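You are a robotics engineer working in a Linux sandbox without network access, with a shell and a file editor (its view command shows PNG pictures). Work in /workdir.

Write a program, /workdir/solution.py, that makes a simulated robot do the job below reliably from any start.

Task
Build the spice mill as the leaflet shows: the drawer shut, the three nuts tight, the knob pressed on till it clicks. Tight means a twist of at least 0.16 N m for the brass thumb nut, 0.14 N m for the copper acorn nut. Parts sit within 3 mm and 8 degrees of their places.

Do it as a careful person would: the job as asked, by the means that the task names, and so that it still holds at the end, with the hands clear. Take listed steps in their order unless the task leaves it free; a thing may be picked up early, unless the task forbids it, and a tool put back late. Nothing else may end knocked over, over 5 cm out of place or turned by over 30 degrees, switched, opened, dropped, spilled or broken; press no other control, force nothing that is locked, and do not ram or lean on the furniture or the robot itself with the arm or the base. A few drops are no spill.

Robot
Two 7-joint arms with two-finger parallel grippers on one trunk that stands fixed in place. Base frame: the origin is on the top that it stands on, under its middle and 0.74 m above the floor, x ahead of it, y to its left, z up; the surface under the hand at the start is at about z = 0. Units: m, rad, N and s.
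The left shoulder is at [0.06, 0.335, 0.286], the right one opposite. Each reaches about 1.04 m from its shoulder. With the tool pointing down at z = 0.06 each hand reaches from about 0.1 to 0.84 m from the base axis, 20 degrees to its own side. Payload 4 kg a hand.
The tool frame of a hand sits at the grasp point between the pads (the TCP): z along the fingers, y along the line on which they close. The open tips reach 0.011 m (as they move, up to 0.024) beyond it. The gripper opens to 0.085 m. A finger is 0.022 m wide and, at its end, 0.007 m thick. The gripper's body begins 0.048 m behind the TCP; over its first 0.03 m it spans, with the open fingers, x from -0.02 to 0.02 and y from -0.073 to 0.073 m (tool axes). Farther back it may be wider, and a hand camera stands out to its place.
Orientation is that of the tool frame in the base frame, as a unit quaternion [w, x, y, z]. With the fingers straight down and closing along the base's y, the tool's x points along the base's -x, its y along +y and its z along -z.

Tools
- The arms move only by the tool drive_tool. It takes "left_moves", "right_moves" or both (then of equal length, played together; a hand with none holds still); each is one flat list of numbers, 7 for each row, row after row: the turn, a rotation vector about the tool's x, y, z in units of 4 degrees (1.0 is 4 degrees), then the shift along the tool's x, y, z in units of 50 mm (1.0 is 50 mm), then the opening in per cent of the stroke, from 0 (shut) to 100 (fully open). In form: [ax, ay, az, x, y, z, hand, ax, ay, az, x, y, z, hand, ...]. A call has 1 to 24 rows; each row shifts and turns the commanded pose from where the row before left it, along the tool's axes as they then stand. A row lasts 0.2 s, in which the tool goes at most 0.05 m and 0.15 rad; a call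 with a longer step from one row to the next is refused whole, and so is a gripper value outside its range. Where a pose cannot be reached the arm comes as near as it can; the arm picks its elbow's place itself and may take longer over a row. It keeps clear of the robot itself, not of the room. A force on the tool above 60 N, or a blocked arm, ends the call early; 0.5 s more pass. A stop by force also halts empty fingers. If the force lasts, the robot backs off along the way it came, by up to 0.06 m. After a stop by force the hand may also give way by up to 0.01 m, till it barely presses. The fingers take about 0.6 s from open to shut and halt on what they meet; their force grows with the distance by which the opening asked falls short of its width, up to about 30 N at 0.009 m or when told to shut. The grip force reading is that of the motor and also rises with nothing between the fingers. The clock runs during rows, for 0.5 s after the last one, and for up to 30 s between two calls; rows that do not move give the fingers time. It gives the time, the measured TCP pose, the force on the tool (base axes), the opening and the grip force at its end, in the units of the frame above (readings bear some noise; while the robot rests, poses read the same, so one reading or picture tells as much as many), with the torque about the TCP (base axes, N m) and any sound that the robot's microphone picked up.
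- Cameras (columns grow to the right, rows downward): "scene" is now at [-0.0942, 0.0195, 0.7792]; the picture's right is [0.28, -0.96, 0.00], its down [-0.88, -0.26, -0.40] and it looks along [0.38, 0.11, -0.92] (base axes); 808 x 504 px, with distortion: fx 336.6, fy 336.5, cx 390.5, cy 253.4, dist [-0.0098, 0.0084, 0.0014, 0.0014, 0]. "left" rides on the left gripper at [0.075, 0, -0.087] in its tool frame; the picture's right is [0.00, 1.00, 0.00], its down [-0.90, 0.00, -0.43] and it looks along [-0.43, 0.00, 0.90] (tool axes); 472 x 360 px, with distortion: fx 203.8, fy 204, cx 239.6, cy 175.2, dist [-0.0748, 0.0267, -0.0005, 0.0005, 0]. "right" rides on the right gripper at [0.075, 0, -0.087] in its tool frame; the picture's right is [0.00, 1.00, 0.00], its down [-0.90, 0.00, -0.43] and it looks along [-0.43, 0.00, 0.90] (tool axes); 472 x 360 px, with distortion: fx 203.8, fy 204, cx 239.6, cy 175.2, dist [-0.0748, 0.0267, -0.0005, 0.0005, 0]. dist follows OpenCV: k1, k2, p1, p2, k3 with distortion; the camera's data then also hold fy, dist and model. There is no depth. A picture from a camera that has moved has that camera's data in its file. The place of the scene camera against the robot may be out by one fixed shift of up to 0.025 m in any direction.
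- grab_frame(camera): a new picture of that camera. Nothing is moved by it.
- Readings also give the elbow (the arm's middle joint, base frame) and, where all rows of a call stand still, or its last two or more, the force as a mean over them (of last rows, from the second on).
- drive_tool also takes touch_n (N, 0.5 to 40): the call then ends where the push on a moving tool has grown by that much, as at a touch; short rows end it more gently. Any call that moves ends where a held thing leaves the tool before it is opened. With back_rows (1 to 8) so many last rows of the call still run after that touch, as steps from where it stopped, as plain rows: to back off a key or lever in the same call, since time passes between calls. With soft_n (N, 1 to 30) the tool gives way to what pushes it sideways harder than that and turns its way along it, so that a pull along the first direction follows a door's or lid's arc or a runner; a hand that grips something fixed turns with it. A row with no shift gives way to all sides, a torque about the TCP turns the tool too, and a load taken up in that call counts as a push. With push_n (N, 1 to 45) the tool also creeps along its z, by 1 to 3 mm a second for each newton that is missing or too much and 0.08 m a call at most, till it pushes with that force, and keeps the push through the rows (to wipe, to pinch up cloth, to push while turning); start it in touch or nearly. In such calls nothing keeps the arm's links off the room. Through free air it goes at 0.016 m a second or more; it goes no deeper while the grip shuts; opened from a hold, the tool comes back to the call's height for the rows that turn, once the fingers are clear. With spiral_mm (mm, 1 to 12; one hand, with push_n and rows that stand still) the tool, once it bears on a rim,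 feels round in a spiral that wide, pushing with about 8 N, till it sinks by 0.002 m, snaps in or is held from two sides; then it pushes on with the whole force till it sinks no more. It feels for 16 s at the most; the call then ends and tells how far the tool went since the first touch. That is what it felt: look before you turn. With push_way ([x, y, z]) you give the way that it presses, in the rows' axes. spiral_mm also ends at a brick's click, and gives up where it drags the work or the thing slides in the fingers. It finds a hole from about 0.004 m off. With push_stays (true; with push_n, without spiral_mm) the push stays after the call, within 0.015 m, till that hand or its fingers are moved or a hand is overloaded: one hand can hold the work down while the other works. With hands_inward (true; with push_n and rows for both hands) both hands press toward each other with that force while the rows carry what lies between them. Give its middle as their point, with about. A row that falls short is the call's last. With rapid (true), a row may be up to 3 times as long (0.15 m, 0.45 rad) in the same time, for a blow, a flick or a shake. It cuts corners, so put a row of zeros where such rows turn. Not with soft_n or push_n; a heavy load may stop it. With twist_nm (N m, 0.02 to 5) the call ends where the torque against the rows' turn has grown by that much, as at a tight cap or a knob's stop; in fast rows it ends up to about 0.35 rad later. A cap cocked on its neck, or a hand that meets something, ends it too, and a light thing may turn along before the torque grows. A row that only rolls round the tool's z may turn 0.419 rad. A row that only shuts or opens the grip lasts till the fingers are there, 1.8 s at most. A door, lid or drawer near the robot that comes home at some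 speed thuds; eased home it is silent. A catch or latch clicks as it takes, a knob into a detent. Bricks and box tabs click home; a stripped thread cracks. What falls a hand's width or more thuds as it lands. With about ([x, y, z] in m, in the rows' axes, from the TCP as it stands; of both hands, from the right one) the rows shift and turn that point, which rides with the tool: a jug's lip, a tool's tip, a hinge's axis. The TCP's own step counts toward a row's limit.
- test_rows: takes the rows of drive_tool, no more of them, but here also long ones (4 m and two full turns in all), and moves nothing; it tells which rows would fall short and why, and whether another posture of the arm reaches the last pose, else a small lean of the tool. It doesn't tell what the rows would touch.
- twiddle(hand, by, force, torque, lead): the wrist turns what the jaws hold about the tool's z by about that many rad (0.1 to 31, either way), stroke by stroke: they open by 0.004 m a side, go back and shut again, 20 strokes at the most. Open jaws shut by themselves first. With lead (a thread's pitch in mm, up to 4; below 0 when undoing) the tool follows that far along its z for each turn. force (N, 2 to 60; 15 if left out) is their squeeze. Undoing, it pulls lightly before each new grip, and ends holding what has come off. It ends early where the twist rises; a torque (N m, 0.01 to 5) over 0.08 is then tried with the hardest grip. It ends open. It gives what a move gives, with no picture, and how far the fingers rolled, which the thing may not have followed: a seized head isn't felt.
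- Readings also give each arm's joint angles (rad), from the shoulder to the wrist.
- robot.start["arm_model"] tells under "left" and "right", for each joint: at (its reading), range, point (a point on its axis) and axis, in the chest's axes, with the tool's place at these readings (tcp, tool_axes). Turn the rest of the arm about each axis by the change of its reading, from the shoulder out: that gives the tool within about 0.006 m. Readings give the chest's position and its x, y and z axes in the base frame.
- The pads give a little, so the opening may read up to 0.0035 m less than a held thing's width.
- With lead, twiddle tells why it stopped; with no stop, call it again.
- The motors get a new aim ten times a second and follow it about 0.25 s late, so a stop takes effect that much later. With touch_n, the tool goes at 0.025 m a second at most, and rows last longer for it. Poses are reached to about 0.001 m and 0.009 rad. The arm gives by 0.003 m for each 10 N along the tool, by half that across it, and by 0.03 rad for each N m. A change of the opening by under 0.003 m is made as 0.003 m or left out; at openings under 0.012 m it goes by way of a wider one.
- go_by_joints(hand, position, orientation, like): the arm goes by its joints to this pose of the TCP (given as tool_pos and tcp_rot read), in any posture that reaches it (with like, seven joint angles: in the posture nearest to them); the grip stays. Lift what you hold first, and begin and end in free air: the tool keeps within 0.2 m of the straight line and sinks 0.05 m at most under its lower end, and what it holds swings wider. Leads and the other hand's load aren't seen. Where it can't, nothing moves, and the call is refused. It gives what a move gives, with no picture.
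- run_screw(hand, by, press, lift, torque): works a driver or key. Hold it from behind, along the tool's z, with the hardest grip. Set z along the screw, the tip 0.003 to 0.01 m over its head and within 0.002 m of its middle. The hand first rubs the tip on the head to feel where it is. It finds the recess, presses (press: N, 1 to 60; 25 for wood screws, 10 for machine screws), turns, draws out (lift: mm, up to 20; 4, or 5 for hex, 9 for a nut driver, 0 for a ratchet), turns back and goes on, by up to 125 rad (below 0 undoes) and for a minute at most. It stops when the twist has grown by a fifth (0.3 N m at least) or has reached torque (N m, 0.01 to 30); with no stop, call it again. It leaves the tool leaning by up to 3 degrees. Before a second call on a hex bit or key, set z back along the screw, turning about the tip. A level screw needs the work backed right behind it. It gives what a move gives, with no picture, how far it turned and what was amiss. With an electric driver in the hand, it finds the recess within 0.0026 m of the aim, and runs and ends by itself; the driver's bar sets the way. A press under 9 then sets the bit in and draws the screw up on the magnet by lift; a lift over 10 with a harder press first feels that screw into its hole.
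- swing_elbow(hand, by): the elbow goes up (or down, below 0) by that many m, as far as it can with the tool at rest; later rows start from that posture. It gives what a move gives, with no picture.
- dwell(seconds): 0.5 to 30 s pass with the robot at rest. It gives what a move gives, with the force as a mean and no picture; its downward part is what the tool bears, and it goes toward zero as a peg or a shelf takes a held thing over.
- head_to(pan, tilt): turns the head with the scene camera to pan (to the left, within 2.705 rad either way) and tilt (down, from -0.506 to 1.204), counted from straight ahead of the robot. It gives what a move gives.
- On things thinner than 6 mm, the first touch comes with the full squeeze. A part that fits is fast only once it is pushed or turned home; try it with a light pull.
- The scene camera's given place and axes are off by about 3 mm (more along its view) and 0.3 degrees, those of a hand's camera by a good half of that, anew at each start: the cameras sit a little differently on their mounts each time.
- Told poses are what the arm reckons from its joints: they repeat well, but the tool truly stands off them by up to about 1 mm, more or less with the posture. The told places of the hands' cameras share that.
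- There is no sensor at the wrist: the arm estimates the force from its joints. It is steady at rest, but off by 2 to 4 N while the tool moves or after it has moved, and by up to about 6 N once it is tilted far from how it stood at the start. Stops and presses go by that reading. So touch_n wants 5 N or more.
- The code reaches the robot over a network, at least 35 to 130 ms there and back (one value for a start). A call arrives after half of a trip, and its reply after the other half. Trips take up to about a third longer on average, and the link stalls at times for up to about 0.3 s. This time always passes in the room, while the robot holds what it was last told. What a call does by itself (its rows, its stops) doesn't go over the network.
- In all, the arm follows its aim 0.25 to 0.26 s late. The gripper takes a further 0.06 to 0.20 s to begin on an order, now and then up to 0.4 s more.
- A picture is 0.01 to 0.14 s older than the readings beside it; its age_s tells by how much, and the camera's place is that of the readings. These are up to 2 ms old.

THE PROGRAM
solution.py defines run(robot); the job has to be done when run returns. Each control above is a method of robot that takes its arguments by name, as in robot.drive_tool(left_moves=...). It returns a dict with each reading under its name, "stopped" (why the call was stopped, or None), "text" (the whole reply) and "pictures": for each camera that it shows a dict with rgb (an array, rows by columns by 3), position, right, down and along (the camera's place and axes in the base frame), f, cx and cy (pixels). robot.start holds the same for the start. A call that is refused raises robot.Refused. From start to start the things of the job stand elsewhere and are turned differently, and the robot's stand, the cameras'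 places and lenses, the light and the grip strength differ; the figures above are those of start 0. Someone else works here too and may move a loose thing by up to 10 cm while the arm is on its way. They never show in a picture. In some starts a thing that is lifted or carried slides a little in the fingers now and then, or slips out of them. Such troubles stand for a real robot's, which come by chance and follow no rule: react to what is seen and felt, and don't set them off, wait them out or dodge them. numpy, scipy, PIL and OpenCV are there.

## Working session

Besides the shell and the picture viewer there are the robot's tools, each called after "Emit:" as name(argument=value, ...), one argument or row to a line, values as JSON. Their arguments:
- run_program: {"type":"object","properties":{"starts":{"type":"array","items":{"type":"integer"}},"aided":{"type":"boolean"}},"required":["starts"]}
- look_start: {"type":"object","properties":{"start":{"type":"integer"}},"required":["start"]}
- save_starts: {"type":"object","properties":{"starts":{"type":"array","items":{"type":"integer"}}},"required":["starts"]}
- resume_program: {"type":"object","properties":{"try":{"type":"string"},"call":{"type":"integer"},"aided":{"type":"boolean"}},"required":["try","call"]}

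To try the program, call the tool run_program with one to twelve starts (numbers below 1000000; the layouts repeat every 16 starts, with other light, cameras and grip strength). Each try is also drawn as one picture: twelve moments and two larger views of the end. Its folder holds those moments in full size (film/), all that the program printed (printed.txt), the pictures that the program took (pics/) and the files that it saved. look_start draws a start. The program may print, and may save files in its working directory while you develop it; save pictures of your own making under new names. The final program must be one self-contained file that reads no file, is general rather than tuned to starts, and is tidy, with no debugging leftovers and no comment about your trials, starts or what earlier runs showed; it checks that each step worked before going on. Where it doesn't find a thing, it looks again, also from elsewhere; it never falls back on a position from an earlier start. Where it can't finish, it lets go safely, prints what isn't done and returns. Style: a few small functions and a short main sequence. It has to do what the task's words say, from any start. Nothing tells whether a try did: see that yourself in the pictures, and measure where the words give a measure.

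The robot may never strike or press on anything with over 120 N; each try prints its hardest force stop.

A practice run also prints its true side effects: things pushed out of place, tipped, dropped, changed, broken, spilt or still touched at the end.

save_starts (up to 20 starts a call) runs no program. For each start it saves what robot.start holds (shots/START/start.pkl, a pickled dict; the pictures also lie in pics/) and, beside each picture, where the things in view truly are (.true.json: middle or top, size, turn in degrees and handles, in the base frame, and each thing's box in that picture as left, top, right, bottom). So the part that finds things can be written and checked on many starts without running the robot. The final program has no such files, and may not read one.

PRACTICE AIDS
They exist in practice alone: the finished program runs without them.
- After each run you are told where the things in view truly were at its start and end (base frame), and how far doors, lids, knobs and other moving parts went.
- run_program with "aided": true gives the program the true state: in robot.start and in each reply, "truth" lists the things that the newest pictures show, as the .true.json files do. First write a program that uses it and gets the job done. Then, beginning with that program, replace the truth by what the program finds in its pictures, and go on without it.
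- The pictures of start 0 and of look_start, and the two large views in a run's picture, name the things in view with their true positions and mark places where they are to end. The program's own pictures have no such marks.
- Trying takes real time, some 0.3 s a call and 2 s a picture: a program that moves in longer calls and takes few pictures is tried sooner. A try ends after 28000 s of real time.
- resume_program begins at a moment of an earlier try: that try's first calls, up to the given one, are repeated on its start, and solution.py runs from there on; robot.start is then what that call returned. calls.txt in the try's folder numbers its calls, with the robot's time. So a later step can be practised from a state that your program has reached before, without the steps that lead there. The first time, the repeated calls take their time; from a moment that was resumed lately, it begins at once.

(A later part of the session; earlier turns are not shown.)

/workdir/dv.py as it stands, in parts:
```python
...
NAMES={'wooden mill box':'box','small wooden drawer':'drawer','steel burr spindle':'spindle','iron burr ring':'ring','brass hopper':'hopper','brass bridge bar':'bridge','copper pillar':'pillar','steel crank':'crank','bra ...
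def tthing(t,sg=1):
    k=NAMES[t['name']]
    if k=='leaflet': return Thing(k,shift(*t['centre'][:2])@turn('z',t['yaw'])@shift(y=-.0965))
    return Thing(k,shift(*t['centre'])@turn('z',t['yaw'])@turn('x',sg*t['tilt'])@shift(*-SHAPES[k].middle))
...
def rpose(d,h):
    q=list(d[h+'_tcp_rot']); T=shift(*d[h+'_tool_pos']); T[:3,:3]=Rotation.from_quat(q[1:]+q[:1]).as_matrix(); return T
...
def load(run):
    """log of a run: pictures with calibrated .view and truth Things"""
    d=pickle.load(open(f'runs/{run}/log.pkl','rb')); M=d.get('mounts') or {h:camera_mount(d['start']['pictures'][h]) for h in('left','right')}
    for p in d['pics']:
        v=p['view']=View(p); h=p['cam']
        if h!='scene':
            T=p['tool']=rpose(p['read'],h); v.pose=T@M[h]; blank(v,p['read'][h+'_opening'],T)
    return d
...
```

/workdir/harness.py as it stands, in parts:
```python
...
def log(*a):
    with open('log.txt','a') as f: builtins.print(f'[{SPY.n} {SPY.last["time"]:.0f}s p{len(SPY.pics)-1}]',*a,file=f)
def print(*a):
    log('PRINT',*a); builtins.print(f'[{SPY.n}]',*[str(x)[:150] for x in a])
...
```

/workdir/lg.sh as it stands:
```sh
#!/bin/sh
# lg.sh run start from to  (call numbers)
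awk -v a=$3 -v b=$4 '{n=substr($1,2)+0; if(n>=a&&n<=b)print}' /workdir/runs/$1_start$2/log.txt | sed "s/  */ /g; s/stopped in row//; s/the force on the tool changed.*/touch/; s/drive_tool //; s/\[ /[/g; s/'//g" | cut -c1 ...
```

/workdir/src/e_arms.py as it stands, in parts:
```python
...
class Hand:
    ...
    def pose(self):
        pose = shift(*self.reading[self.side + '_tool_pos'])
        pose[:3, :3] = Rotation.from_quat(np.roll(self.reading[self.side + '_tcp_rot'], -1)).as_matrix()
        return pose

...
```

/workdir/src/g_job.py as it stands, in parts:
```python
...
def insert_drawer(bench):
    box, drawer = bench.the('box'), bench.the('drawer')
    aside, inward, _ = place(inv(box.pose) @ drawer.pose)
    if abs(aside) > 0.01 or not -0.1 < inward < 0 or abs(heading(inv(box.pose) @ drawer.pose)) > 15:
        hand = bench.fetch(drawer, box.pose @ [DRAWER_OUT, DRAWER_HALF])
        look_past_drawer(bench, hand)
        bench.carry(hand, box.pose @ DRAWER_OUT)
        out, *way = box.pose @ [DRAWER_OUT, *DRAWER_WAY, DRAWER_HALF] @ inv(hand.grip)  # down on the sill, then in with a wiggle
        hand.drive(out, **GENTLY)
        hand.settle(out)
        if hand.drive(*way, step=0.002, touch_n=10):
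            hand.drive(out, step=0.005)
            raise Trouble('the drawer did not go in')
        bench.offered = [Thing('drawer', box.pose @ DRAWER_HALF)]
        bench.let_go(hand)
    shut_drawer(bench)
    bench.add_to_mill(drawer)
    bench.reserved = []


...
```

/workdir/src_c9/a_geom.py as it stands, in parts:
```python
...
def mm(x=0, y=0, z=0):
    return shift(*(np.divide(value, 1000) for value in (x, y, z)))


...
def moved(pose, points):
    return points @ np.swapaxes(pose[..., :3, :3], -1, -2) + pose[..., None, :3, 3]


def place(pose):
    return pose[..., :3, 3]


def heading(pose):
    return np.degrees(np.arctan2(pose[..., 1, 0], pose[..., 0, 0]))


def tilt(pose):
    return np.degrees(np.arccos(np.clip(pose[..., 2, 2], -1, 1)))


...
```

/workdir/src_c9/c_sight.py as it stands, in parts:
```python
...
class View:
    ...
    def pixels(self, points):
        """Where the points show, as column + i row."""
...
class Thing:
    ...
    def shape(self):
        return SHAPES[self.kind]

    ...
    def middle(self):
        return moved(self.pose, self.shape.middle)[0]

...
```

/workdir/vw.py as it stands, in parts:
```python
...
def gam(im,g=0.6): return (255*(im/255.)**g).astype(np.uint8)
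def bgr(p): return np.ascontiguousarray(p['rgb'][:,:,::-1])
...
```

Emit:
run_program(
  starts=[80,81,82,83,84,86,88,91,92,93,94,95],
  aided=true,
)

```text
start 80: the program ran to its end; ended at 2324 s after 1117 calls; force stops 0; side effects: none; picture: runs/046_start80/film.png
truly, at the start (base frame, m): wooden mill box middle [0.382, 0.169, 0.064], turned 175.0 degrees; small wooden drawer middle [0.221, 0.357, 0.02], turned 176.0 degrees; steel burr spindle middle [0.068, -0.123, 0.01], turned 100.0 degrees; iron burr ring middle [0.35, 0.447, 0.011], turned -83.0 degrees; brass hopper middle [0.245, 0.482, 0.019], turned 17.0 degrees; brass bridge bar middle [0.295, 0.012, 0.022], turned -101.0 degrees; copper pillar middle [0.183, 0.258, 0.02], turned -112.0 degrees; copper pillar middle [0.402, 0.309, 0.02], turned -139.0 degrees; steel crank middle [0.218, -0.18, 0.012], turned -147.0 degrees; brass thumb nut middle [0.072, 0.231, 0.008], turned 101.0 degrees; brass thumb nut middle [0.21, -0.035, 0.008], turned -53.0 degrees; copper acorn nut middle [0.265, 0.182, 0.012], turned 17.0 degrees; black crank knob middle [0.179, 0.202, 0.016], turned -153.0 degrees; wooden parts board middle [0.34, -0.01, 0.011], turned -101.0 degrees; leaflet middle [0.607, 0.212, 0.133], turned -89.0 degrees
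truly, at the end (base frame, m): wooden mill box middle [0.5, -0.073, 0.064], turned -31.0 degrees; small wooden drawer middle [0.491, -0.088, 0.028], turned -31.0 degrees; steel burr spindle middle [0.501, -0.073, 0.102], turned 54.0 degrees; iron burr ring middle [0.501, -0.072, 0.071], turned 53.0 degrees; brass hopper middle [0.5, -0.072, 0.094], turned 148.0 degrees; brass bridge bar middle [0.501, -0.072, 0.117], turned 149.0 degrees; copper pillar middle [0.458, -0.047, 0.092], turned -165.0 degrees; steel crank middle [0.533, -0.091, 0.154], turned -31.0 degrees; brass thumb nut middle [0.458, -0.047, 0.128], turned -120.0 degrees; brass thumb nut middle [0.543, -0.098, 0.128], turned -31.0 degrees; copper acorn nut middle [0.502, -0.073, 0.164], turned -29.0 degrees; black crank knob middle [0.564, -0.11, 0.167], turned 162.0 degrees
[109] drawer in and shut: the drawer is no longer where it was
[275] spindle in: the left arm was held up on its way

start 81: the program ran to its end; ended at 1891 s after 955 calls; force stops 0; side effects: none; picture: runs/046_start81/film.png
truly, at the start (base frame, m): wooden mill box middle [0.439, -0.025, 0.064], turned 11.0 degrees; small wooden drawer middle [0.188, -0.008, 0.02], turned -169.0 degrees; steel burr spindle middle [0.251, -0.255, 0.018], turned -72.0 degrees; iron burr ring middle [0.204, 0.158, 0.011], turned -70.0 degrees; brass hopper middle [0.493, 0.146, 0.019], turned 122.0 degrees; brass bridge bar middle [0.405, -0.278, 0.022], turned -87.0 degrees; copper pillar middle [0.296, 0.017, 0.02], turned 94.0 degrees; copper pillar middle [0.336, -0.064, 0.02], turned -116.0 degrees; steel crank middle [0.523, -0.188, 0.012], turned 109.0 degrees; brass thumb nut middle [0.322, 0.118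, 0.008], turned 54.0 degrees; brass thumb nut middle [0.234, -0.232, 0.008], turned 16.0 degrees; black crank knob middle [0.327, -0.158, 0.016], turned 106.0 degrees; wooden parts board middle [0.454, -0.289, 0.011], turned -87.0 degrees; leaflet middle [0.664, -0.086, 0.133], turned -88.0 degrees
truly, at the end (base frame, m): wooden mill box middle [0.452, -0.055, 0.064], turned -156.0 degrees; small wooden drawer middle [0.445, -0.039, 0.028], turned -156.0 degrees; steel burr spindle middle [0.452, -0.056, 0.102], turned -162.0 degrees; iron burr ring middle [0.452, -0.056, 0.071], turned 163.0 degrees; brass hopper middle [0.452, -0.056, 0.094], turned -127.0 degrees; brass bridge bar middle [0.452, -0.056, 0.117], turned -155.0 degrees; copper pillar middle [0.407, -0.077, 0.092], turned 13.0 degrees; copper pillar middle [0.497, -0.035, 0.092], turned 9.0 degrees; steel crank middle [0.418, -0.071, 0.154], turned -156.0 degrees; brass thumb nut middle [0.406, -0.076, 0.128], turned 90.0 degrees; brass thumb nut middle [0.498, -0.035, 0.128], turned 118.0 degrees; copper acorn nut middle [0.451, -0.057, 0.164], turned 54.0 degrees; black crank knob middle [0.385, -0.086, 0.167], turned 127.0 degrees

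start 82: the program ran to its end; ended at 1731 s after 857 calls; force stops 0; side effects: none; picture: runs/046_start82/film.png
truly, at the start (base frame, m): wooden mill box middle [0.446, 0.103, 0.064], turned -94.0 degrees; small wooden drawer middle [0.386, 0.381, 0.02], turned 112.0 degrees; steel burr spindle middle [0.169, 0.135, 0.01], turned 23.0 degrees; iron burr ring middle [0.199, 0.265, 0.011], turned -99.0 degrees; brass hopper middle [0.22, 0.441, 0.019], turned -170.0 degrees; brass bridge bar middle [0.319, -0.087, 0.022], turned -95.0 degrees; copper pillar middle [0.232, 0.194, 0.02], turned 163.0 degrees; copper pillar middle [0.192, 0.136, 0.02], turned 149.0 degrees; steel crank middle [0.351, -0.24, 0.012], turned 55.0 degrees; brass thumb nut middle [0.274, -0.005, 0.008], turned -79.0 degrees; brass thumb nut middle [0.146, -0.164, 0.008], turned -64.0 degrees; copper acorn nut middle [0.188, -0.057, 0.012], turned -136.0 degrees; black crank knob middle [0.231, -0.233, 0.016], turned -148.0 degrees; wooden parts board middle [0.366, -0.104, 0.011], turned -95.0 degrees; leaflet middle [0.627, 0.101, 0.133], turned -95.0 degrees
truly, at the end (base frame, m): wooden mill box middle [0.431, 0.078, 0.064], turned -107.0 degrees; small wooden drawer middle [0.414, 0.083, 0.028], turned -107.0 degrees; steel burr spindle middle [0.431, 0.077, 0.102], turned 66.0 degrees; iron burr ring middle [0.432, 0.078, 0.071], turned 162.0 degrees; brass hopper middle [0.432, 0.079, 0.094], turned 165.0 degrees; brass bridge bar middle [0.432, 0.078, 0.117], turned -108.0 degrees; copper pillar middle [0.416, 0.03, 0.092], turned 162.0 degrees; copper pillar middle [0.446, 0.125, 0.092], turned 150.0 degrees; steel crank middle [0.42, 0.043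, 0.154], turned -109.0 degrees; brass thumb nut middle [0.416, 0.03, 0.128], turned 29.0 degrees; brass thumb nut middle [0.446, 0.125, 0.128], turned 48.0 degrees; copper acorn nut middle [0.431, 0.077, 0.164], turned -10.0 degrees; black crank knob middle [0.408, 0.009, 0.167], turned -179.0 degrees

start 83: the program ran to its end; ended at 1952 s after 1039 calls; force stops 0; side effects: none; picture: runs/046_start83/film.png
truly, at the start (base frame, m): wooden mill box middle [0.433, 0.034, 0.064], turned -177.0 degrees; small wooden drawer middle [0.261, 0.149, 0.02], turned -154.0 degrees; steel burr spindle middle [0.198, -0.02, 0.01], turned 43.0 degrees; iron burr ring middle [0.226, 0.022, 0.011], turned 74.0 degrees; brass hopper middle [0.24, 0.328, 0.019], turned -145.0 degrees; brass bridge bar middle [0.4, -0.144, 0.022], turned -82.0 degrees; copper pillar middle [0.368, 0.323, 0.02], turned 118.0 degrees; copper pillar middle [0.452, 0.279, 0.02], turned -104.0 degrees; steel crank middle [0.414, 0.13, 0.012], turned -168.0 degrees; brass thumb nut middle [0.267, -0.33, 0.008], turned -175.0 degrees; brass thumb nut middle [0.216, -0.231, 0.008], turned -13.0 degrees; copper acorn nut middle [0.463, -0.366, 0.012], turned -33.0 degrees; black crank knob middle [0.117, -0.25, 0.016], turned 83.0 degrees; leaflet middle [0.623, 0.029, 0.133], turned -79.0 degrees; wooden parts board middle [0.449, -0.149, 0.011], turned -82.0 degrees
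truly, at the end (base frame, m): wooden mill box middle [0.33, -0.041, 0.064], turned -148.0 degrees; small wooden drawer middle [0.321, -0.026, 0.028], turned -148.0 degrees; steel burr spindle middle [0.33, -0.041, 0.102], turned -64.0 degrees; iron burr ring middle [0.33, -0.041, 0.071], turned -58.0 degrees; brass hopper middle [0.331, -0.041, 0.094], turned 161.0 degrees; brass bridge bar middle [0.331, -0.041, 0.117], turned -148.0 degrees; copper pillar middle [0.373, -0.015, 0.092], turned 61.0 degrees; copper pillar middle [0.288, -0.067, 0.092], turned -60.0 degrees; steel crank middle [0.299, -0.061, 0.154], turned -148.0 degrees; brass thumb nut middle [0.288, -0.067, 0.128], turned -95.0 degrees; brass thumb nut middle [0.373, -0.015, 0.128], turned 84.0 degrees; copper acorn nut middle [0.33, -0.042, 0.164], turned 60.0 degrees; black crank knob middle [0.269, -0.08, 0.167], turned -68.0 degrees
[874] knob on: the knob is no longer where it was

start 84: the program ran to its end; ended at 2602 s after 1330 calls; force stops 1, the hardest at 60 N; side effects: none; picture: runs/046_start84/film.png
truly, at the start (base frame, m): wooden mill box middle [0.213, -0.017, 0.064], turned -168.0 degrees; small wooden drawer middle [0.371, 0.27, 0.02], turned -76.0 degrees; steel burr spindle middle [0.297, 0.019, 0.047], turned -127.0 degrees; iron burr ring middle [0.167, 0.311, 0.011], turned 100.0 degrees; brass hopper middle [0.394, 0.437, 0.019], turned -4.0 degrees; brass bridge bar middle [0.36, -0.202, 0.022], turned -92.0 degrees; copper pillar middle [0.474, 0.183, 0.02], turned -101.0 degrees; copper pillar middle [0.247, 0.117, 0.02], turned 68.0 degrees; steel crank middle [0.489, -0.01, 0.012], turned 41.0 degrees; brass thumb nut middle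 [0.263, -0.289, 0.008], turned 109.0 degrees; brass thumb nut middle [0.348, 0.139, 0.008], turned -51.0 degrees; copper acorn nut middle [0.384, 0.024, 0.012], turned -102.0 degrees; black crank knob middle [0.189, -0.21, 0.016], turned -10.0 degrees; wooden parts board middle [0.408, -0.216, 0.011], turned -92.0 degrees; leaflet middle [0.662, 0.064, 0.133], turned -97.0 degrees
truly, at the end (base frame, m): wooden mill box middle [0.227, -0.093, 0.064], turned 135.0 degrees; small wooden drawer middle [0.239, -0.081, 0.028], turned 135.0 degrees; steel burr spindle middle [0.226, -0.093, 0.102], turned 128.0 degrees; iron burr ring middle [0.226, -0.093, 0.071], turned 91.0 degrees; brass hopper middle [0.226, -0.093, 0.094], turned -105.0 degrees; brass bridge bar middle [0.226, -0.093, 0.117], turned -45.0 degrees; copper pillar middle [0.261, -0.129, 0.092], turned -121.0 degrees; copper pillar middle [0.191, -0.058, 0.092], turned 118.0 degrees; steel crank middle [0.201, -0.066, 0.153], turned 133.0 degrees; brass thumb nut middle [0.261, -0.129, 0.128], turned -150.0 degrees; brass thumb nut middle [0.191, -0.058, 0.128], turned -28.0 degrees; copper acorn nut middle [0.225, -0.092, 0.164], turned 44.0 degrees; black crank knob middle [0.176, -0.04, 0.167], turned 11.0 degrees
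[230] drawer in and shut: the drawer is not in the box
[402] drawer in and shut: the drawer is not in the box

start 86: the program ran to its end; ended at 2522 s after 1243 calls; force stops 0; side effects: none; picture: runs/046_start86/film.png
truly, at the start (base frame, m): wooden mill box middle [0.279, -0.032, 0.064], turned -66.0 degrees; small wooden drawer middle [0.325, 0.198, 0.02], turned 150.0 degrees; steel burr spindle middle [0.352, -0.124, 0.013], turned -175.0 degrees; iron burr ring middle [0.141, 0.144, 0.011], turned -145.0 degrees; brass hopper middle [0.435, 0.395, 0.019], turned 148.0 degrees; brass bridge bar middle [0.413, -0.099, 0.022], turned -78.0 degrees; copper pillar middle [0.305, 0.306, 0.02], turned -56.0 degrees; copper pillar middle [0.406, 0.053, 0.02], turned 98.0 degrees; steel crank middle [0.45, 0.124, 0.012], turned -112.0 degrees; brass thumb nut middle [0.66, -0.287, 0.008], turned 36.0 degrees; brass thumb nut middle [0.332, 0.104, 0.008], turned -165.0 degrees; copper acorn nut middle [0.471, -0.264, 0.012], turned 27.0 degrees; black crank knob middle [0.2, -0.259, 0.016], turned 118.0 degrees; leaflet middle [0.615, 0.142, 0.133], turned -81.0 degrees; wooden parts board middle [0.463, -0.101, 0.011], turned -78.0 degrees
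truly, at the end (base frame, m): wooden mill box middle [0.297, -0.069, 0.064], turned 16.0 degrees; small wooden drawer middle [0.302, -0.086, 0.028], turned 16.0 degrees; steel burr spindle middle [0.297, -0.068, 0.102], turned 10.0 degrees; iron burr ring middle [0.297, -0.069, 0.071], turned -170.0 degrees; brass hopper middle [0.298, -0.069, 0.094], turned 67.0 degrees; brass bridge bar middle [0.296, -0.069, 0.117], turned 15.0 degrees; copper pillar middle [0.345, -0.055, 0.092], turned -108.0 degrees; copper pillar middle [0.25, -0.082, 0.092], turned 78.0 degrees; steel crank middle [0.332, -0.059, 0.154], turned 16.0 degrees; brass thumb nut middle [0.249, -0.082, 0.128], turned 144.0 degrees; brass thumb nut middle [0.345, -0.055, 0.128], turned -130.0 degrees; copper acorn nut middle [0.297, -0.068, 0.164], turned -20.0 degrees; black crank knob middle [0.367, -0.049, 0.167], turned 139.0 degrees
[384] second pillar on: the pillar slipped out of the fingers
[828] crank on: the crank slipped out of the fingers
[904] crank on: the crank slipped out of the fingers

start 88: the program ran to its end; ended at 2222 s after 1053 calls; force stops 0; side effects: none; picture: runs/046_start88/film.png
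truly, at the start (base frame, m): wooden mill box middle [0.193, 0.281, 0.064], turned -172.0 degrees; small wooden drawer middle [0.253, 0.461, 0.02], turned 135.0 degrees; steel burr spindle middle [0.218, 0.141, 0.01], turned 34.0 degrees; iron burr ring middle [0.403, 0.481, 0.011], turned -63.0 degrees; brass hopper middle [0.212, 0.668, 0.019], turned -60.0 degrees; brass bridge bar middle [0.337, 0.041, 0.022], turned -84.0 degrees; copper pillar middle [0.359, 0.566, 0.02], turned -166.0 degrees; copper pillar middle [0.422, 0.235, 0.02], turned -144.0 degrees; steel crank middle [0.247, 0.165, 0.012], turned 142.0 degrees; brass thumb nut middle [0.34, 0.268, 0.008], turned 174.0 degrees; brass thumb nut middle [0.388, 0.306, 0.008], turned 133.0 degrees; copper acorn nut middle [0.187, 0.012, 0.012], turned -75.0 degrees; black crank knob middle [0.083, 0.181, 0.016], turned -41.0 degrees; wooden parts board middle [0.386, 0.034, 0.011], turned -84.0 degrees; leaflet middle [0.589, 0.33, 0.133], turned -82.0 degrees
truly, at the end (base frame, m): wooden mill box middle [0.459, -0.117, 0.064], turned 16.0 degrees; small wooden drawer middle [0.464, -0.134, 0.028], turned 16.0 degrees; steel burr spindle middle [0.459, -0.117, 0.102], turned 101.0 degrees; iron burr ring middle [0.459, -0.116, 0.071], turned -122.0 degrees; brass hopper middle [0.46, -0.116, 0.094], turned 142.0 degrees; brass bridge bar middle [0.459, -0.117, 0.117], turned -164.0 degrees; copper pillar middle [0.411, -0.129, 0.092], turned 172.0 degrees; copper pillar middle [0.507, -0.103, 0.092], turned 179.0 degrees; steel crank middle [0.494, -0.106, 0.154], turned 16.0 degrees; brass thumb nut middle [0.507, -0.103, 0.128], turned -149.0 degrees; brass thumb nut middle [0.411, -0.13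, 0.128], turned 141.0 degrees; copper acorn nut middle [0.46, -0.116, 0.164], turned -12.0 degrees; black crank knob middle [0.529, -0.096, 0.167], turned -33.0 degrees
[129] drawer in and shut: the drawer is no longer where it was
[658] second thumb nut tight: the right arm was held up on its way

start 91: the program ran to its end; ended at 1896 s after 1051 calls; force stops 0; side effects: none; picture: runs/046_start91/film.png
truly, at the start (base frame, m): wooden mill box middle [0.487, -0.007, 0.064], turned 171.0 degrees; small wooden drawer middle [0.269, -0.109, 0.02], turned 162.0 degrees; steel burr spindle middle [0.653, -0.07, 0.01], turned 94.0 degrees; iron burr ring middle [0.157, 0.086, 0.011], turned -26.0 degrees; brass hopper middle [0.39, 0.222, 0.019], turned 1.0 degrees; brass bridge bar middle [0.63, 0.188, 0.022], turned -11.0 degrees; copper pillar middle [0.411, 0.138, 0.02], turned 99.0 degrees; copper pillar middle [0.25, 0.16, 0.02], turned 75.0 degrees; steel crank middle [0.342, 0.116, 0.012], turned 152.0 degrees; brass thumb nut middle [0.911, 0.04, 0.008], turned 92.0 degrees; brass thumb nut middle [0.759, -0.097, 0.008], turned 60.0 degrees; copper acorn nut middle [0.659, 0.09, 0.012], turned 104.0 degrees; black crank knob middle [0.678, -0.005, 0.016], turned -163.0 degrees; leaflet middle [0.38, 0.4, 0.133], turned 10.0 degrees; wooden parts board middle [0.651, 0.233, 0.011], turned -11.0 degrees
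truly, at the end (base frame, m): wooden mill box middle [0.489, -0.009, 0.064], turned 169.0 degrees; small wooden drawer middle [0.492, 0.008, 0.028], turned 169.0 degrees; steel burr spindle middle [0.488, -0.009, 0.102], turned -18.0 degrees; iron burr ring middle [0.489, -0.009, 0.071], turned -121.0 degrees; brass hopper middle [0.489, -0.009, 0.094], turned -141.0 degrees; brass bridge bar middle [0.489, -0.01, 0.117], turned -11.0 degrees; copper pillar middle [0.44, 0.0, 0.092], turned -9.0 degrees; steel crank middle [0.452, -0.002, 0.154], turned 168.0 degrees; brass thumb nut middle [0.44, 0.0, 0.128], turned 79.0 degrees; brass thumb nut middle [0.538, -0.019, 0.128], turned 153.0 degrees; copper acorn nut middle [0.488, -0.009, 0.164], turned -83.0 degrees; black crank knob middle [0.417, 0.005, 0.167], turned -113.0 degrees

start 92: the program ran to its end; ended at 2357 s after 1212 calls; force stops 0; side effects: none; picture: runs/046_start92/film.png
truly, at the start (base frame, m): wooden mill box middle [0.419, 0.24, 0.064], turned -1.0 degrees; small wooden drawer middle [0.186, 0.292, 0.02], turned -102.0 degrees; steel burr spindle middle [0.436, 0.129, 0.01], turned -24.0 degrees; iron burr ring middle [0.412, 0.43, 0.011], turned 156.0 degrees; brass hopper middle [0.551, 0.521, 0.019], turned 165.0 degrees; brass bridge bar middle [0.359, -0.071, 0.022], turned -60.0 degrees; copper pillar middle [0.362, 0.331, 0.02], turned -140.0 degrees; copper pillar middle [0.219, 0.509, 0.02], turned -62.0 degrees; steel crank middle [0.249, -0.004, 0.012], turned 116.0 degrees; brass thumb nut middle [0.379, -0.305, 0.008], turned 81.0 degrees; brass thumb nut middle [0.368, 0.107, 0.008], turned 51.0 degrees; copper acorn nut middle [0.213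, -0.146, 0.012], turned 21.0 degrees; black crank knob middle [0.317, -0.227, 0.016], turned -63.0 degrees; wooden parts board middle [0.407, -0.057, 0.011], turned -60.0 degrees; leaflet middle [0.66, 0.093, 0.133], turned -91.0 degrees
truly, at the end (base frame, m): wooden mill box middle [0.36, 0.118, 0.064], turned -134.0 degrees; small wooden drawer middle [0.348, 0.13, 0.028], turned -134.0 degrees; steel burr spindle middle [0.361, 0.117, 0.102], turned -138.0 degrees; iron burr ring middle [0.36, 0.117, 0.071], turned -115.0 degrees; brass hopper middle [0.36, 0.118, 0.094], turned 62.0 degrees; brass bridge bar middle [0.361, 0.117, 0.117], turned -134.0 degrees; copper pillar middle [0.327, 0.081, 0.092], turned -90.0 degrees; copper pillar middle [0.395, 0.153, 0.092], turned -74.0 degrees; steel crank middle [0.336, 0.09, 0.154], turned -132.0 degrees; brass thumb nut middle [0.326, 0.081, 0.128], turned -156.0 degrees; brass thumb nut middle [0.396, 0.153, 0.128], turned 62.0 degrees; copper acorn nut middle [0.36, 0.116, 0.164], turned 152.0 degrees; black crank knob middle [0.312, 0.063, 0.167], turned -43.0 degrees
[223] drawer in and shut: the drawer met something as it was set down
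[451] burr ring in: the ring is no longer where it was

start 93: the program ran to its end; ended at 1840 s after 934 calls; force stops 0; side effects: none; picture: runs/046_start93/film.png
truly, at the start (base frame, m): wooden mill box middle [0.447, 0.107, 0.064], turned -90.0 degrees; small wooden drawer middle [0.289, 0.063, 0.02], turned -124.0 degrees; steel burr spindle middle [0.299, -0.251, 0.013], turned 138.0 degrees; iron burr ring middle [0.326, 0.211, 0.011], turned 83.0 degrees; brass hopper middle [0.446, 0.251, 0.019], turned 24.0 degrees; brass bridge bar middle [0.343, -0.166, 0.022], turned -86.0 degrees; copper pillar middle [0.321, -0.027, 0.02], turned -156.0 degrees; copper pillar middle [0.167, 0.102, 0.02], turned 84.0 degrees; steel crank middle [0.563, -0.242, 0.012], turned 13.0 degrees; brass thumb nut middle [0.499, -0.186, 0.008], turned -96.0 degrees; brass thumb nut middle [0.127, 0.036, 0.008], turned -5.0 degrees; copper acorn nut middle [0.181, -0.148, 0.012], turned -49.0 degrees; black crank knob middle [0.2, -0.207, 0.016], turned 120.0 degrees; leaflet middle [0.632, 0.013, 0.133], turned -87.0 degrees; wooden parts board middle [0.392, -0.177, 0.011], turned -87.0 degrees
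truly, at the end (base frame, m): wooden mill box middle [0.428, 0.055, 0.064], turned -120.0 degrees; small wooden drawer middle [0.413, 0.064, 0.028], turned -120.0 degrees; steel burr spindle middle [0.428, 0.055, 0.102], turned -35.0 degrees; iron burr ring middle [0.428, 0.054, 0.071], turned 120.0 degrees; brass hopper middle [0.429, 0.054, 0.094], turned 4.0 degrees; brass bridge bar middle [0.429, 0.055, 0.117], turned -120.0 degrees; copper pillar middle [0.454, 0.098, 0.092], turned -44.0 degrees; copper pillar middle [0.403, 0.011, 0.092], turned 48.0 degrees; steel crank middle [0.411, 0.023, 0.154], turned -119.0 degrees; brass thumb nut middle [0.403, 0.012, 0.128], turned -48.0 degrees; brass thumb nut middle [0.453, 0.098, 0.128], turned 109.0 degrees; copper acorn nut middle [0.428, 0.055, 0.164], turned 89.0 degrees; black crank knob middle [0.393, -0.008, 0.167], turned 146.0 degrees

start 94: the program ran to its end; ended at 1905 s after 981 calls; force stops 0; side effects: none; picture: runs/046_start94/film.png
truly, at the start (base frame, m): wooden mill box middle [0.298, -0.014, 0.064], turned -104.0 degrees; small wooden drawer middle [0.144, -0.06, 0.02], turned -116.0 degrees; steel burr spindle middle [0.374, -0.014, 0.049], turned -171.0 degrees; iron burr ring middle [0.358, 0.344, 0.011], turned 30.0 degrees; brass hopper middle [0.14, 0.125, 0.019], turned -82.0 degrees; brass bridge bar middle [0.178, -0.264, 0.022], turned -100.0 degrees; copper pillar middle [0.373, 0.144, 0.02], turned 150.0 degrees; copper pillar middle [0.32, -0.135, 0.02], turned 106.0 degrees; steel crank middle [0.239, -0.143, 0.012], turned -75.0 degrees; brass thumb nut middle [0.406, -0.352, 0.008], turned -137.0 degrees; brass thumb nut middle [0.281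, 0.092, 0.008], turned -153.0 degrees; copper acorn nut middle [0.309, -0.408, 0.012], turned 167.0 degrees; black crank knob middle [0.503, -0.324, 0.016], turned -18.0 degrees; leaflet middle [0.605, -0.08, 0.133], turned -101.0 degrees; wooden parts board middle [0.223, -0.285, 0.011], turned -100.0 degrees
truly, at the end (base frame, m): wooden mill box middle [0.398, -0.015, 0.064], turned -105.0 degrees; small wooden drawer middle [0.382, -0.01, 0.028], turned -105.0 degrees; steel burr spindle middle [0.399, -0.016, 0.102], turned 160.0 degrees; iron burr ring middle [0.398, -0.016, 0.071], turned -63.0 degrees; brass hopper middle [0.398, -0.015, 0.094], turned -130.0 degrees; brass bridge bar middle [0.4, -0.015, 0.117], turned 75.0 degrees; copper pillar middle [0.386, -0.064, 0.092], turned -6.0 degrees; copper pillar middle [0.412, 0.033, 0.092], turned 73.0 degrees; steel crank middle [0.39, -0.051, 0.154], turned -105.0 degrees; brass thumb nut middle [0.412, 0.033, 0.128], turned -41.0 degrees; brass thumb nut middle [0.386, -0.064, 0.128], turned -116.0 degrees; copper acorn nut middle [0.399, -0.016, 0.164], turned 46.0 degrees; black crank knob middle [0.381, -0.086, 0.167], turned 103.0 degrees

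start 95: the program ran to its end; ended at 1975 s after 1081 calls; force stops 0; side effects: none; picture: runs/046_start95/film.png
truly, at the start (base frame, m): wooden mill box middle [0.618, -0.014, 0.064], turned -174.0 degrees; small wooden drawer middle [0.725, 0.139, 0.02], turned -87.0 degrees; steel burr spindle middle [0.197, -0.087, 0.01], turned 47.0 degrees; iron burr ring middle [0.691, 0.271, 0.011], turned 65.0 degrees; brass hopper middle [0.836, 0.198, 0.019], turned -69.0 degrees; brass bridge bar middle [0.315, -0.003, 0.022], turned -168.0 degrees; copper pillar middle [0.514, -0.103, 0.02], turned -135.0 degrees; steel crank middle [0.415, 0.098, 0.012], turned 99.0 degrees; brass thumb nut middle [0.466, -0.084, 0.008], turned -41.0 degrees; brass thumb nut middle [0.619, 0.111, 0.008], turned 106.0 degrees; copper acorn nut middle [0.474, 0.045, 0.012], turned -144.0 degrees; black crank knob middle [0.329, -0.227, 0.016], turned -102.0 degrees; leaflet middle [0.596, -0.28, 0.133], turned -173.0 degrees; wooden parts board middle [0.313, -0.052, 0.011], turned -168.0 degrees
truly, at the end (base frame, m): wooden mill box middle [0.341, 0.117, 0.064], turned -180.0 degrees; steel burr spindle middle [0.341, 0.117, 0.102], turned 83.0 degrees; iron burr ring middle [0.342, 0.116, 0.071], turned -32.0 degrees; brass hopper middle [0.343, 0.116, 0.094], turned 0.0 degrees; brass bridge bar middle [0.341, 0.117, 0.117], turned 0.0 degrees; copper pillar middle [0.292, 0.116, 0.092], turned -153.0 degrees; steel crank middle [0.304, 0.118, 0.154], turned 178.0 degrees; brass thumb nut middle [0.291, 0.117, 0.128], turned 45.0 degrees; brass thumb nut middle [0.391, 0.117, 0.128], turned 160.0 degrees; copper acorn nut middle [0.34,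 0.117, 0.164], turned 55.0 degrees; black crank knob middle [0.268, 0.119, 0.167], turned 34.0 degrees
```

```bash
cd /workdir; rm -rf src_c9; cp -r src src_c9; ./lg.sh 046 84 125 231 150; grep -E "blocked|passed its" runs/046*/log.txt | cut -c1-260
```

```text
[132 258s p22] pick acorn nut right cost 0.0 tilt 0 w 0.0208 F 30.1 [0.3839 0.023 0.0479]
[136 261s p23] see_load acorn nut = err [0.2 -0.2 -0.1]
[141 266s p23] lower left -0.1 tilt 0
[145 269s p24] put_down acorn nut 0.42 moved [-0.8 -0.2 0. ] 1.6 err [-0.5 0. -0. ]
[145 269s p24] put_down [0.4323 0.0203 0. ]
[148 278s p24] joints swing_elbow right [0.358, 0.318, 0.52, 1.395, -0.155, 1.473, 0.141]
[158 296s p25] pick box 0.53 moved [-0.4 -1.1 0. ] 0.3 err [-0.3 -1.3 -0.3] yaw -0.7
[162 299s p26] pick box 0.43 moved [0.8 0. 0. ] 0.1 err [0.4 -1.3 -0.3] yaw -0.9
[166 304s p26] pick box left cost 0.1 tilt 0 w 0.0335 F 30.2 [0.2208 -0.0548 0.1031]
[170 308s p27] see_load box = err [-1. -0.3 -0.9] yaw 0.2
[174 312s p27] lower left -0.1 tilt 0
[178 316s p28] put_down box 0.47 moved [-0.4 -0.2 0. ] 0.1 err [-0.4 -0.2 -0.5] yaw -0.1
[178 316s p28] put_down [0.32 0. 0. ]
[178 316s p28] STEP drawer in and shut
[189 343s p28] joints swing_elbow right [1.033, 1.04, -0.223, 0.744, 0.194, 1.372, 2.199]
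[191 344s p29] pick drawer 0.51 moved [1.9 -1.4 0. ] 0.2 err [0.9 -0.2 -0.2] yaw 0.2
[195 347s p30] pick drawer 0.55 moved [-0.2 -0.2 0. ] 0.3 err [0.7 -0.4 -0.2] yaw 0.5
[199 352s p30] pick drawer right cost 1.1 tilt 0 w 0.0564 F 29.9 [0.3585 0.2662 0.053 ]
[204 361s p31] see_mill 0.52 err [-0.2 -0.1 -0.2] yaw -0.3
[208 366s p32] see_load drawer = err [-0.3 -1.2 -0.8] yaw 0.8 tilt 0.4/1
[221 390s p33] see_mill 0.41 WIDE 0.19 err [0. 1.8 -1. ] yaw -2.9
[221 390s p33] see_drawer 48.4 err [-20.9 -20.4 3. ] yaw 2.1 tilt 0.0/6
[224 402s p33] right {touch_n: 6} [0.4053, 0.0898, 0.049] [-1.5, 0.3, 1.9] 0.0  6 (right hand): touch
[225 407s p33] right {touch_n: 12} [0.365, 0.0438, 0.0498] [-0.7, 0.3, 3.3] 0.0  23 (right hand): touch
[230 412s p34] see_mill 0.23 WIDE 0.10 err [-14.1 30.8 -0.5] yaw 1.3
[230 412s p34] PRINT drawer in and shut: the drawer is not in the box
runs/046_start84/log.txt:[397 763s p64]    drive_tool left {'touch_n': 12} [0.3693, 0.0461, 0.0492] [-0.6, 0.8, 0.1] 0.0 stopped in row 5 (left hand): the force on the tool passed its limit at 60 N (the readings are from     
runs/046_start88/log.txt:[658 1329s p78]    drive_tool right {} [0.5684, -0.1827, 0.1293] [2.3, -0.3, 0.4] 0.0 stopped in row 7 (right hand): the arm was blocked (hand on something outside); the commanded pose i    
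```

```bash
cd /workdir && ./lg.sh 046 84 360 403 150;  ./lg.sh 046 84 470 560 110 | grep -v "pick\|inspect"; python sp.py 046 84:32 84:33 84:34 84:63 84:64 84:65; python - <<'EOF'
from dv import *
d=pickle.load(open('runs/046_start84/log.pkl','rb'))
for i in (31,32,33,34,62,63,64,65): print(i,[(x['name'][-6:],x['centre'],x['yaw'],x['tilt']) for x in d['pics'][i]['truth'] if x['name'][-3:] in('box','wer')])
EOF
```

```text
[370 711s p60] inspect spindle tilt 97 r 0.35 err [0.6 -0.3 -1.3] tilt 97.1/96
[382 737s p62] joints swing_elbow right [0.246, 0.262, 0.478, 1.429, -0.126, 1.48, 0.133]
[389 749s p63] find_on_mill drawer [19.4 18.8 -2.8] err [0.2 0. 2.1] yaw 0.7 tilt 4.7/6
[389 749s p63] hunt drawer [err [0.2 0. 2.1] yaw 0.7 tilt 4.7/6]
[389 749s p63] survey 14
[393 753s p64] see_mill 0.40 err [-1.1 2.2 -0.6] yaw -3.5
[393 753s p64] see_drawer 48.9 err [-17.4 -19.9 3.4] yaw -2.5 tilt 0.0/6
[396 762s p64] left {touch_n: 6} [0.3757, 0.0529, 0.049] [-0.6, 1.0, 1.8] 0.0  7 (left hand): touch
[397 763s p64] left {touch_n: 12} [0.3693, 0.0461, 0.0492] [-0.6, 0.8, 0.1] 0.0  5 (left hand): the force on the tool passed its limit at 60 N (the re
[402 768s p65] see_mill 0.26 WIDE 0.15 err [29.7 -11.9 -0.5] yaw -1.6
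[402 768s p65] PRINT drawer in and shut: the drawer is not in the box
[520 988s p88] survey leaflet 0.35 moved [0.8 1.9 0. ] 0.1 
[530 1045s p88] joints swing_elbow right [1.321, 0.656, -0.222, 1.662, 0.447, 0.771, 1.784]
[555 1089s p94] find_on_mill drawer [17.4 17.2 -3.1] err [0.1 -0.6 2. ] yaw -0.0 tilt 5.6/5
[555 1089s p94] hunt drawer [err [0.1 -0.6 2. ] yaw -0.0 tilt 5.6/5]
[555 1089s p94] survey 14
[559 1100s p94] joints swing_elbow right [0.131, 0.251, 0.312, 1.428, -0.077, 1.473, 0.084]
31 [('ll box', [0.32, 0.0, 0.064], 135.0, 0), ('drawer', [0.218, -0.102, 0.086], 134.0, 0)]
32 [('ll box', [0.32, 0.0, 0.064], 135.0, 0), ('drawer', [0.405, 0.085, 0.108], 134.0, 1)]
33 [('ll box', [0.303, -0.02, 0.064], 139.0, 0), ('drawer', [0.37, 0.05, 0.024], 134.0, 6)]
34 [('ll box', [0.271, -0.054, 0.064], 138.0, 0), ('drawer', [0.335, 0.015, 0.024], 137.0, 6)]
62 [('ll box', [0.271, -0.054, 0.064], 138.0, 0), ('drawer', [0.335, 0.015, 0.024], 137.0, 6)]
63 [('ll box', [0.271, -0.054, 0.064], 138.0, 0), ('drawer', [0.335, 0.015, 0.024], 137.0, 6)]
64 [('ll box', [0.271, -0.054, 0.064], 138.0, 0), ('drawer', [0.335, 0.015, 0.024], 137.0, 6)]
65 [('ll box', [0.237, -0.084, 0.064], 135.0, 0), ('drawer', [0.302, -0.018, 0.024], 135.0, 5)]
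```

View /workdir/v/sp.png

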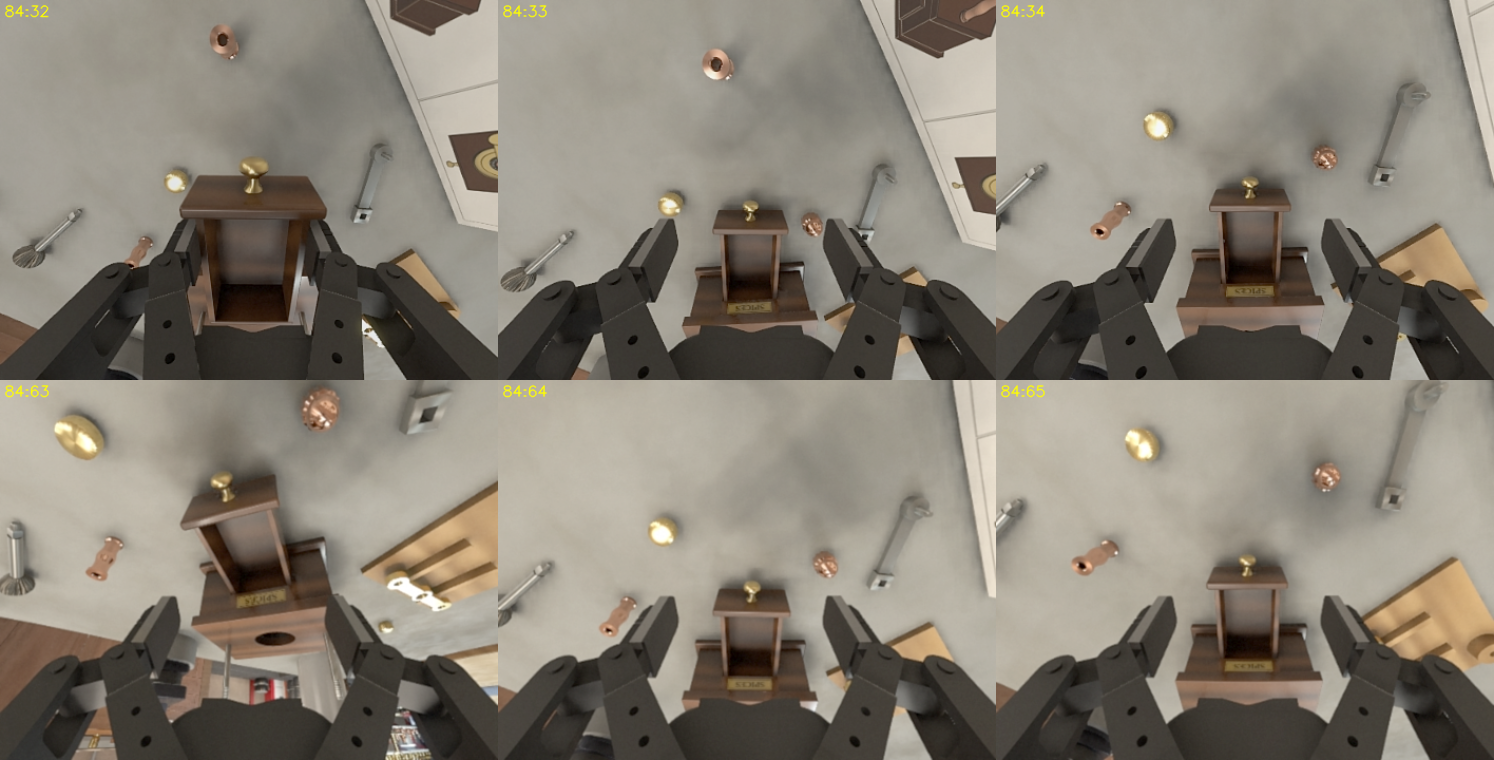

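```bash
cd /workdir && cat > t45.py <<'EOF'
from dv import *
for r in sorted(glob.glob('runs/03[234]*/log.pkl')+glob.glob('runs/04[6-9]*/log.pkl')+glob.glob('runs/05*/log.pkl')) if len(sys.argv)<2 else sorted(glob.glob(f'runs/{sys.argv[1]}*/log.pkl')):
    P=pickle.load(open(r,'rb'))['pics']; s=''
    get=lambda p,k:([tthing(x) for x in p['truth'] or [] if NAMES.get(x['name'])==k]+[None])[0]
    for i,p in enumerate(P[:-3]):
        if 'look_past_drawer' in p['why']:
            b=[get(q,'box') for q in P[i+1:i+4]]; d=[get(q,'drawer') for q in P[i+1:i+4]]
            if all(b) and all(d):
                rel=[inv(x.pose)@y.pose for x,y in zip(b,d)]
                s+=f" aside {1000*rel[0][0,3]:.1f} yaw {heading(rel[0]):.0f} pushed {1000*norm(b[1].middle-b[0].middle):.0f}+{1000*norm(b[2].middle-b[1].middle):.0f} in {1000*moved(rel[1],d[1].shape.middle)[0,1]:.0f}"
    print(r[5:-8].replace('start',''),s,end=' |')
EOF
python t45.py; ./lg.sh 046 84 560 580 130
```

```text
032_34  aside -0.2 yaw -0 pushed 0+2 in -71 |032_35  aside 0.1 yaw 0 pushed 1+2 in -69 |032_36  aside 0.0 yaw -1 pushed 1+3 in -69 |032_37  aside 0.1 yaw -1 pushed 16+17 in -86 |032_40  aside 1.1 yaw 0 pushed 0+2 in -69 |032_41  aside -0.0 yaw 0 pushed 11+3 in -81 |032_42  aside -0.3 yaw -0 pushed 0+1 in -72 |032_44  aside 0.2 yaw -0 pushed 1+0 in -67 |032_46  aside 0.3 yaw -0 pushed 1+1 in -72 |032_47  aside 0.2 yaw -0 pushed 1+0 in -72 |032_51  aside -0.4 yaw 0 pushed 0+2 in -69 |032_56  aside -0.3 yaw 0 pushed 0+2 in -72 |033_27  aside 1.7 yaw -0 pushed 14+2 in -84 |033_31  aside 0.2 yaw 1 pushed 20+10 in -88 |033_34  aside -0.2 yaw -0 pushed 0+1 in -69 |033_36  aside 0.0 yaw -1 pushed 0+0 in -69 |033_40  aside 2.3 yaw 1 pushed 12+0 in 69 aside -1.1 yaw -1 pushed 1+0 in -70 |033_42  aside -0.1 yaw -0 pushed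 0+1 in -66 |033_43  aside -2.4 yaw -1 pushed 45+74 in -113 aside 0.1 yaw -0 pushed 1+2 in -68 |033_46  aside 1.0 yaw -0 pushed 0+2 in -71 |033_47  aside 0.9 yaw -0 pushed 0+1 in -72 |033_56  aside 0.4 yaw 0 pushed 0+1 in -70 |034_48  aside 0.5 yaw -0 pushed 0+1 in -70 |034_49  aside 0.5 yaw 0 pushed 2+2 in -71 |034_50  aside -0.6 yaw -0 pushed 33+0 in -105 aside -3.8 yaw 178 pushed 19+0 in -106 aside 0.9 yaw -0 pushed 1+0 in -68 |034_52  aside 0.0 yaw 0 pushed 5+1 in -74 |034_53  aside 0.5 yaw 0 pushed 1+1 in -68 |034_54  aside -0.3 yaw 0 pushed 0+3 in -68 |034_55  aside -0.4 yaw -0 pushed 1+3 in -71 |034_57  aside 1.3 yaw 0 pushed 7+1 in -76 |034_58  aside -1.5 yaw -1 pushed 14+6 in -83 |034_59  aside -2.1 yaw -1 pushed 0+1 in -68 |034_62  aside -1.8 yaw -1 pushed 2+1 in -71 |034_63  |046_80  aside 0.1 yaw -1 pushed 4+0 in -73 |046_81  aside -0.0 yaw -1 pushed 7+1 in -77 |046_82  aside -1.4 yaw -0 pushed 1+2 in -69 |046_83  aside 2.2 yaw 0 pushed 16+9 in -85 |046_84  aside 0.0 yaw -1 pushed 26+47 in -97 |046_86  aside 2.1 yaw 1 pushed 2+1 in -73 |046_88  aside 0.4 yaw 0 pushed 1+1 in -71 |046_91  aside -1.1 yaw -1 pushed 2+2 in -73 |046_92  aside -0.0 yaw -0 pushed 2+1 in -72 |046_93  aside 0.9 yaw -0 pushed 6+3 in -78 |046_94  aside -1.2 yaw -0 pushed 3+0 in -66 |046_95  aside 1.0 yaw 0 pushed 1+1 in -75 |[567 1113s p95] see_mill 0.41 err [0.7 0.3 -1. ] yaw 0.3
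[567 1113s p95] see_drawer 75.2 err [1.2 0.6 3. ] yaw 0.3 tilt 0.0/5
[576 1132s p96] see_mill 0.58 err [0.5 0.6 -0.7] yaw 0.1
[576 1132s p96] see_drawer 7.1 err [0.2 0.4 -0.7] yaw -0.9
```

```bash
cd /workdir && cat > t53.py <<'EOF'
from dv import *
R=[]
for r in sorted(glob.glob('runs/03[234]*/log.pkl')+glob.glob('runs/046*/log.pkl')):
    P=pickle.load(open(r,'rb'))['pics']
    get=lambda p,k:([tthing(x) for x in p['truth'] or [] if NAMES.get(x['name'])==k]+[None])[0]
    for i,p in enumerate(P[:-3]):
        if 'look_past_drawer' in p['why']:
            b=[get(q,'box') for q in P[i+1:i+4]]; d=[get(q,'drawer') for q in P[i+1:i+4]]
            if all(b) and all(d) and 'hover' in P[i+2]['why']:
                rel=[inv(x.pose)@y.pose for x,y in zip(b,d)]; q=P[i+1]; h=q['cam']; T=rpose(q['read'],h); bel=Thing('drawer',T@q['loads'][h][1])
                R.append((1000*norm(b[1].middle-b[0].middle),r[5:-8].replace('start',''),f"dz {1000*(d[0].middle[2]-bel.middle[2]):.1f} t {tilt(d[0].pose):.0f}/{tilt(d[1].pose):.0f} {h[0]} y{1000*(inv(bel.pose)@T)[1,3]:.0f} dyaw {heading(inv(b[0].pose)@b[1].pose):.0f}"))
print(*[f'{a:.0f} {b} {c}' for a,b,c in sorted(R)[::-1]],sep=' | ')
EOF
python t53.py; python - <<'EOF'
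from dv import *
d=load('046_start84'); ims=[]
for p in d['pics']:
    if 'look_at_side' in p['why'] and len(ims)<2:
        b=[tthing(x) for x in p['truth'] if x['name'][-3:]=='box'][0]
        if moved(inv(b.pose),place(p['view'].pose))[0,1]<-.1:
            q=p['view'].pixels(place(b.pose@mm(0,-50,25))); f=8
            ims.append(cv2.warpAffine(gam(bgr(p),.45),np.float32([[f,0,350-f*q.real],[0,f,250-f*q.imag]]),(700,500),flags=cv2.INTER_CUBIC))
cv2.imwrite('v/a.png',np.hstack(ims))
EOF
```

```text
45 033_43 dz -5.0 t 6/0 r y-13 dyaw -1 | 33 034_50 dz 0.2 t 1/5 l y-13 dyaw 1 | 26 046_84 dz -0.5 t 1/6 r y-13 dyaw 4 | 20 033_31 dz 0.2 t 0/5 r y-14 dyaw 4 | 16 032_37 dz 0.1 t 1/5 l y-13 dyaw 4 | 16 046_83 dz -0.4 t 0/5 r y-13 dyaw 4 | 14 034_58 dz 0.3 t 0/5 l y-14 dyaw 2 | 14 033_27 dz 0.9 t 0/5 r y-13 dyaw 1 | 11 032_41 dz 0.2 t 1/5 l y-13 dyaw -2 | 7 034_57 dz 0.1 t 0/5 l y-13 dyaw 0 | 7 046_81 dz -0.5 t 0/5 r y-13 dyaw -1 | 6 046_93 dz -0.1 t 1/5 r y-13 dyaw -0 | 5 034_52 dz -0.6 t 0/5 r y-13 dyaw -1 | 4 046_80 dz -0.7 t 1/5 r y-12 dyaw -2 | 3 046_94 dz 0.1 t 0/5 l y-13 dyaw -0 | 2 034_49 dz 0.0 t 0/5 r y-13 dyaw 1 | 2 046_92 dz -0.3 t 0/5 r y-14 dyaw 1 | 2 046_86 dz -0.8 t 0/5 l y-13 dyaw 1 | 2 034_62 dz -0.1 t 1/5 r y-14 dyaw -0 | 2 046_91 dz -0.8 t 0/5 r y-13 dyaw -1 | 1 046_82 dz 0.1 t 0/5 l y-14 dyaw -1 | 1 034_50 dz -0.1 t 0/5 l y-13 dyaw -0 | 1 033_43 dz -0.4 t 0/5 l y-13 dyaw -0 | 1 046_95 dz -0.5 t 0/5 l y-13 dyaw 0 | 1 046_88 dz -0.2 t 1/5 r y-13 dyaw 0 | 1 034_55 dz -0.6 t 0/5 l y-13 dyaw -1 | 1 034_53 dz -2.9 t 3/5 l y-13 dyaw 0 | 1 033_40 dz -0.5 t 0/5 r y-13 dyaw -0 | 1 032_47 dz -0.3 t 0/5 r y-15 dyaw -0 | 1 032_46 dz 0.2 t 0/5 l y-13 dyaw -0 | 1 032_44 dz -0.0 t 1/5 r y-13 dyaw -0 | 1 032_36 dz -0.7 t 0/5 r y-13 dyaw 0 | 1 032_35 dz -0.5 t 0/5 r y-13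 dyaw 0 | 0 034_59 dz -3.7 t 4/5 r y-13 dyaw -1 | 0 034_54 dz -0.3 t 0/5 l y-13 dyaw 0 | 0 034_48 dz 0.3 t 1/5 r y-13 dyaw -0 | 0 033_56 dz 0.1 t 0/5 r y-13 dyaw 0 | 0 033_47 dz -0.1 t 0/5 r y-15 dyaw -0 | 0 033_46 dz 0.4 t 0/5 l y-13 dyaw -0 | 0 033_42 dz -0.6 t 1/5 l y-13 dyaw -0 | 0 033_36 dz -0.4 t 0/5 r y-13 dyaw 0 | 0 033_34 dz 0.0 t 1/5 l y-13 dyaw -0 | 0 032_56 dz -0.3 t 0/5 r y-14 dyaw 0 | 0 032_51 dz -0.9 t 0/5 r y-13 dyaw 0 | 0 032_42 dz 0.6 t 0/5 l y-13 dyaw -0 | 0 032_40 dz -0.1 t 0/5 r y-13 dyaw 0 | 0 032_34 dz -0.2 t 0/5 l y-13 dyaw -0
```

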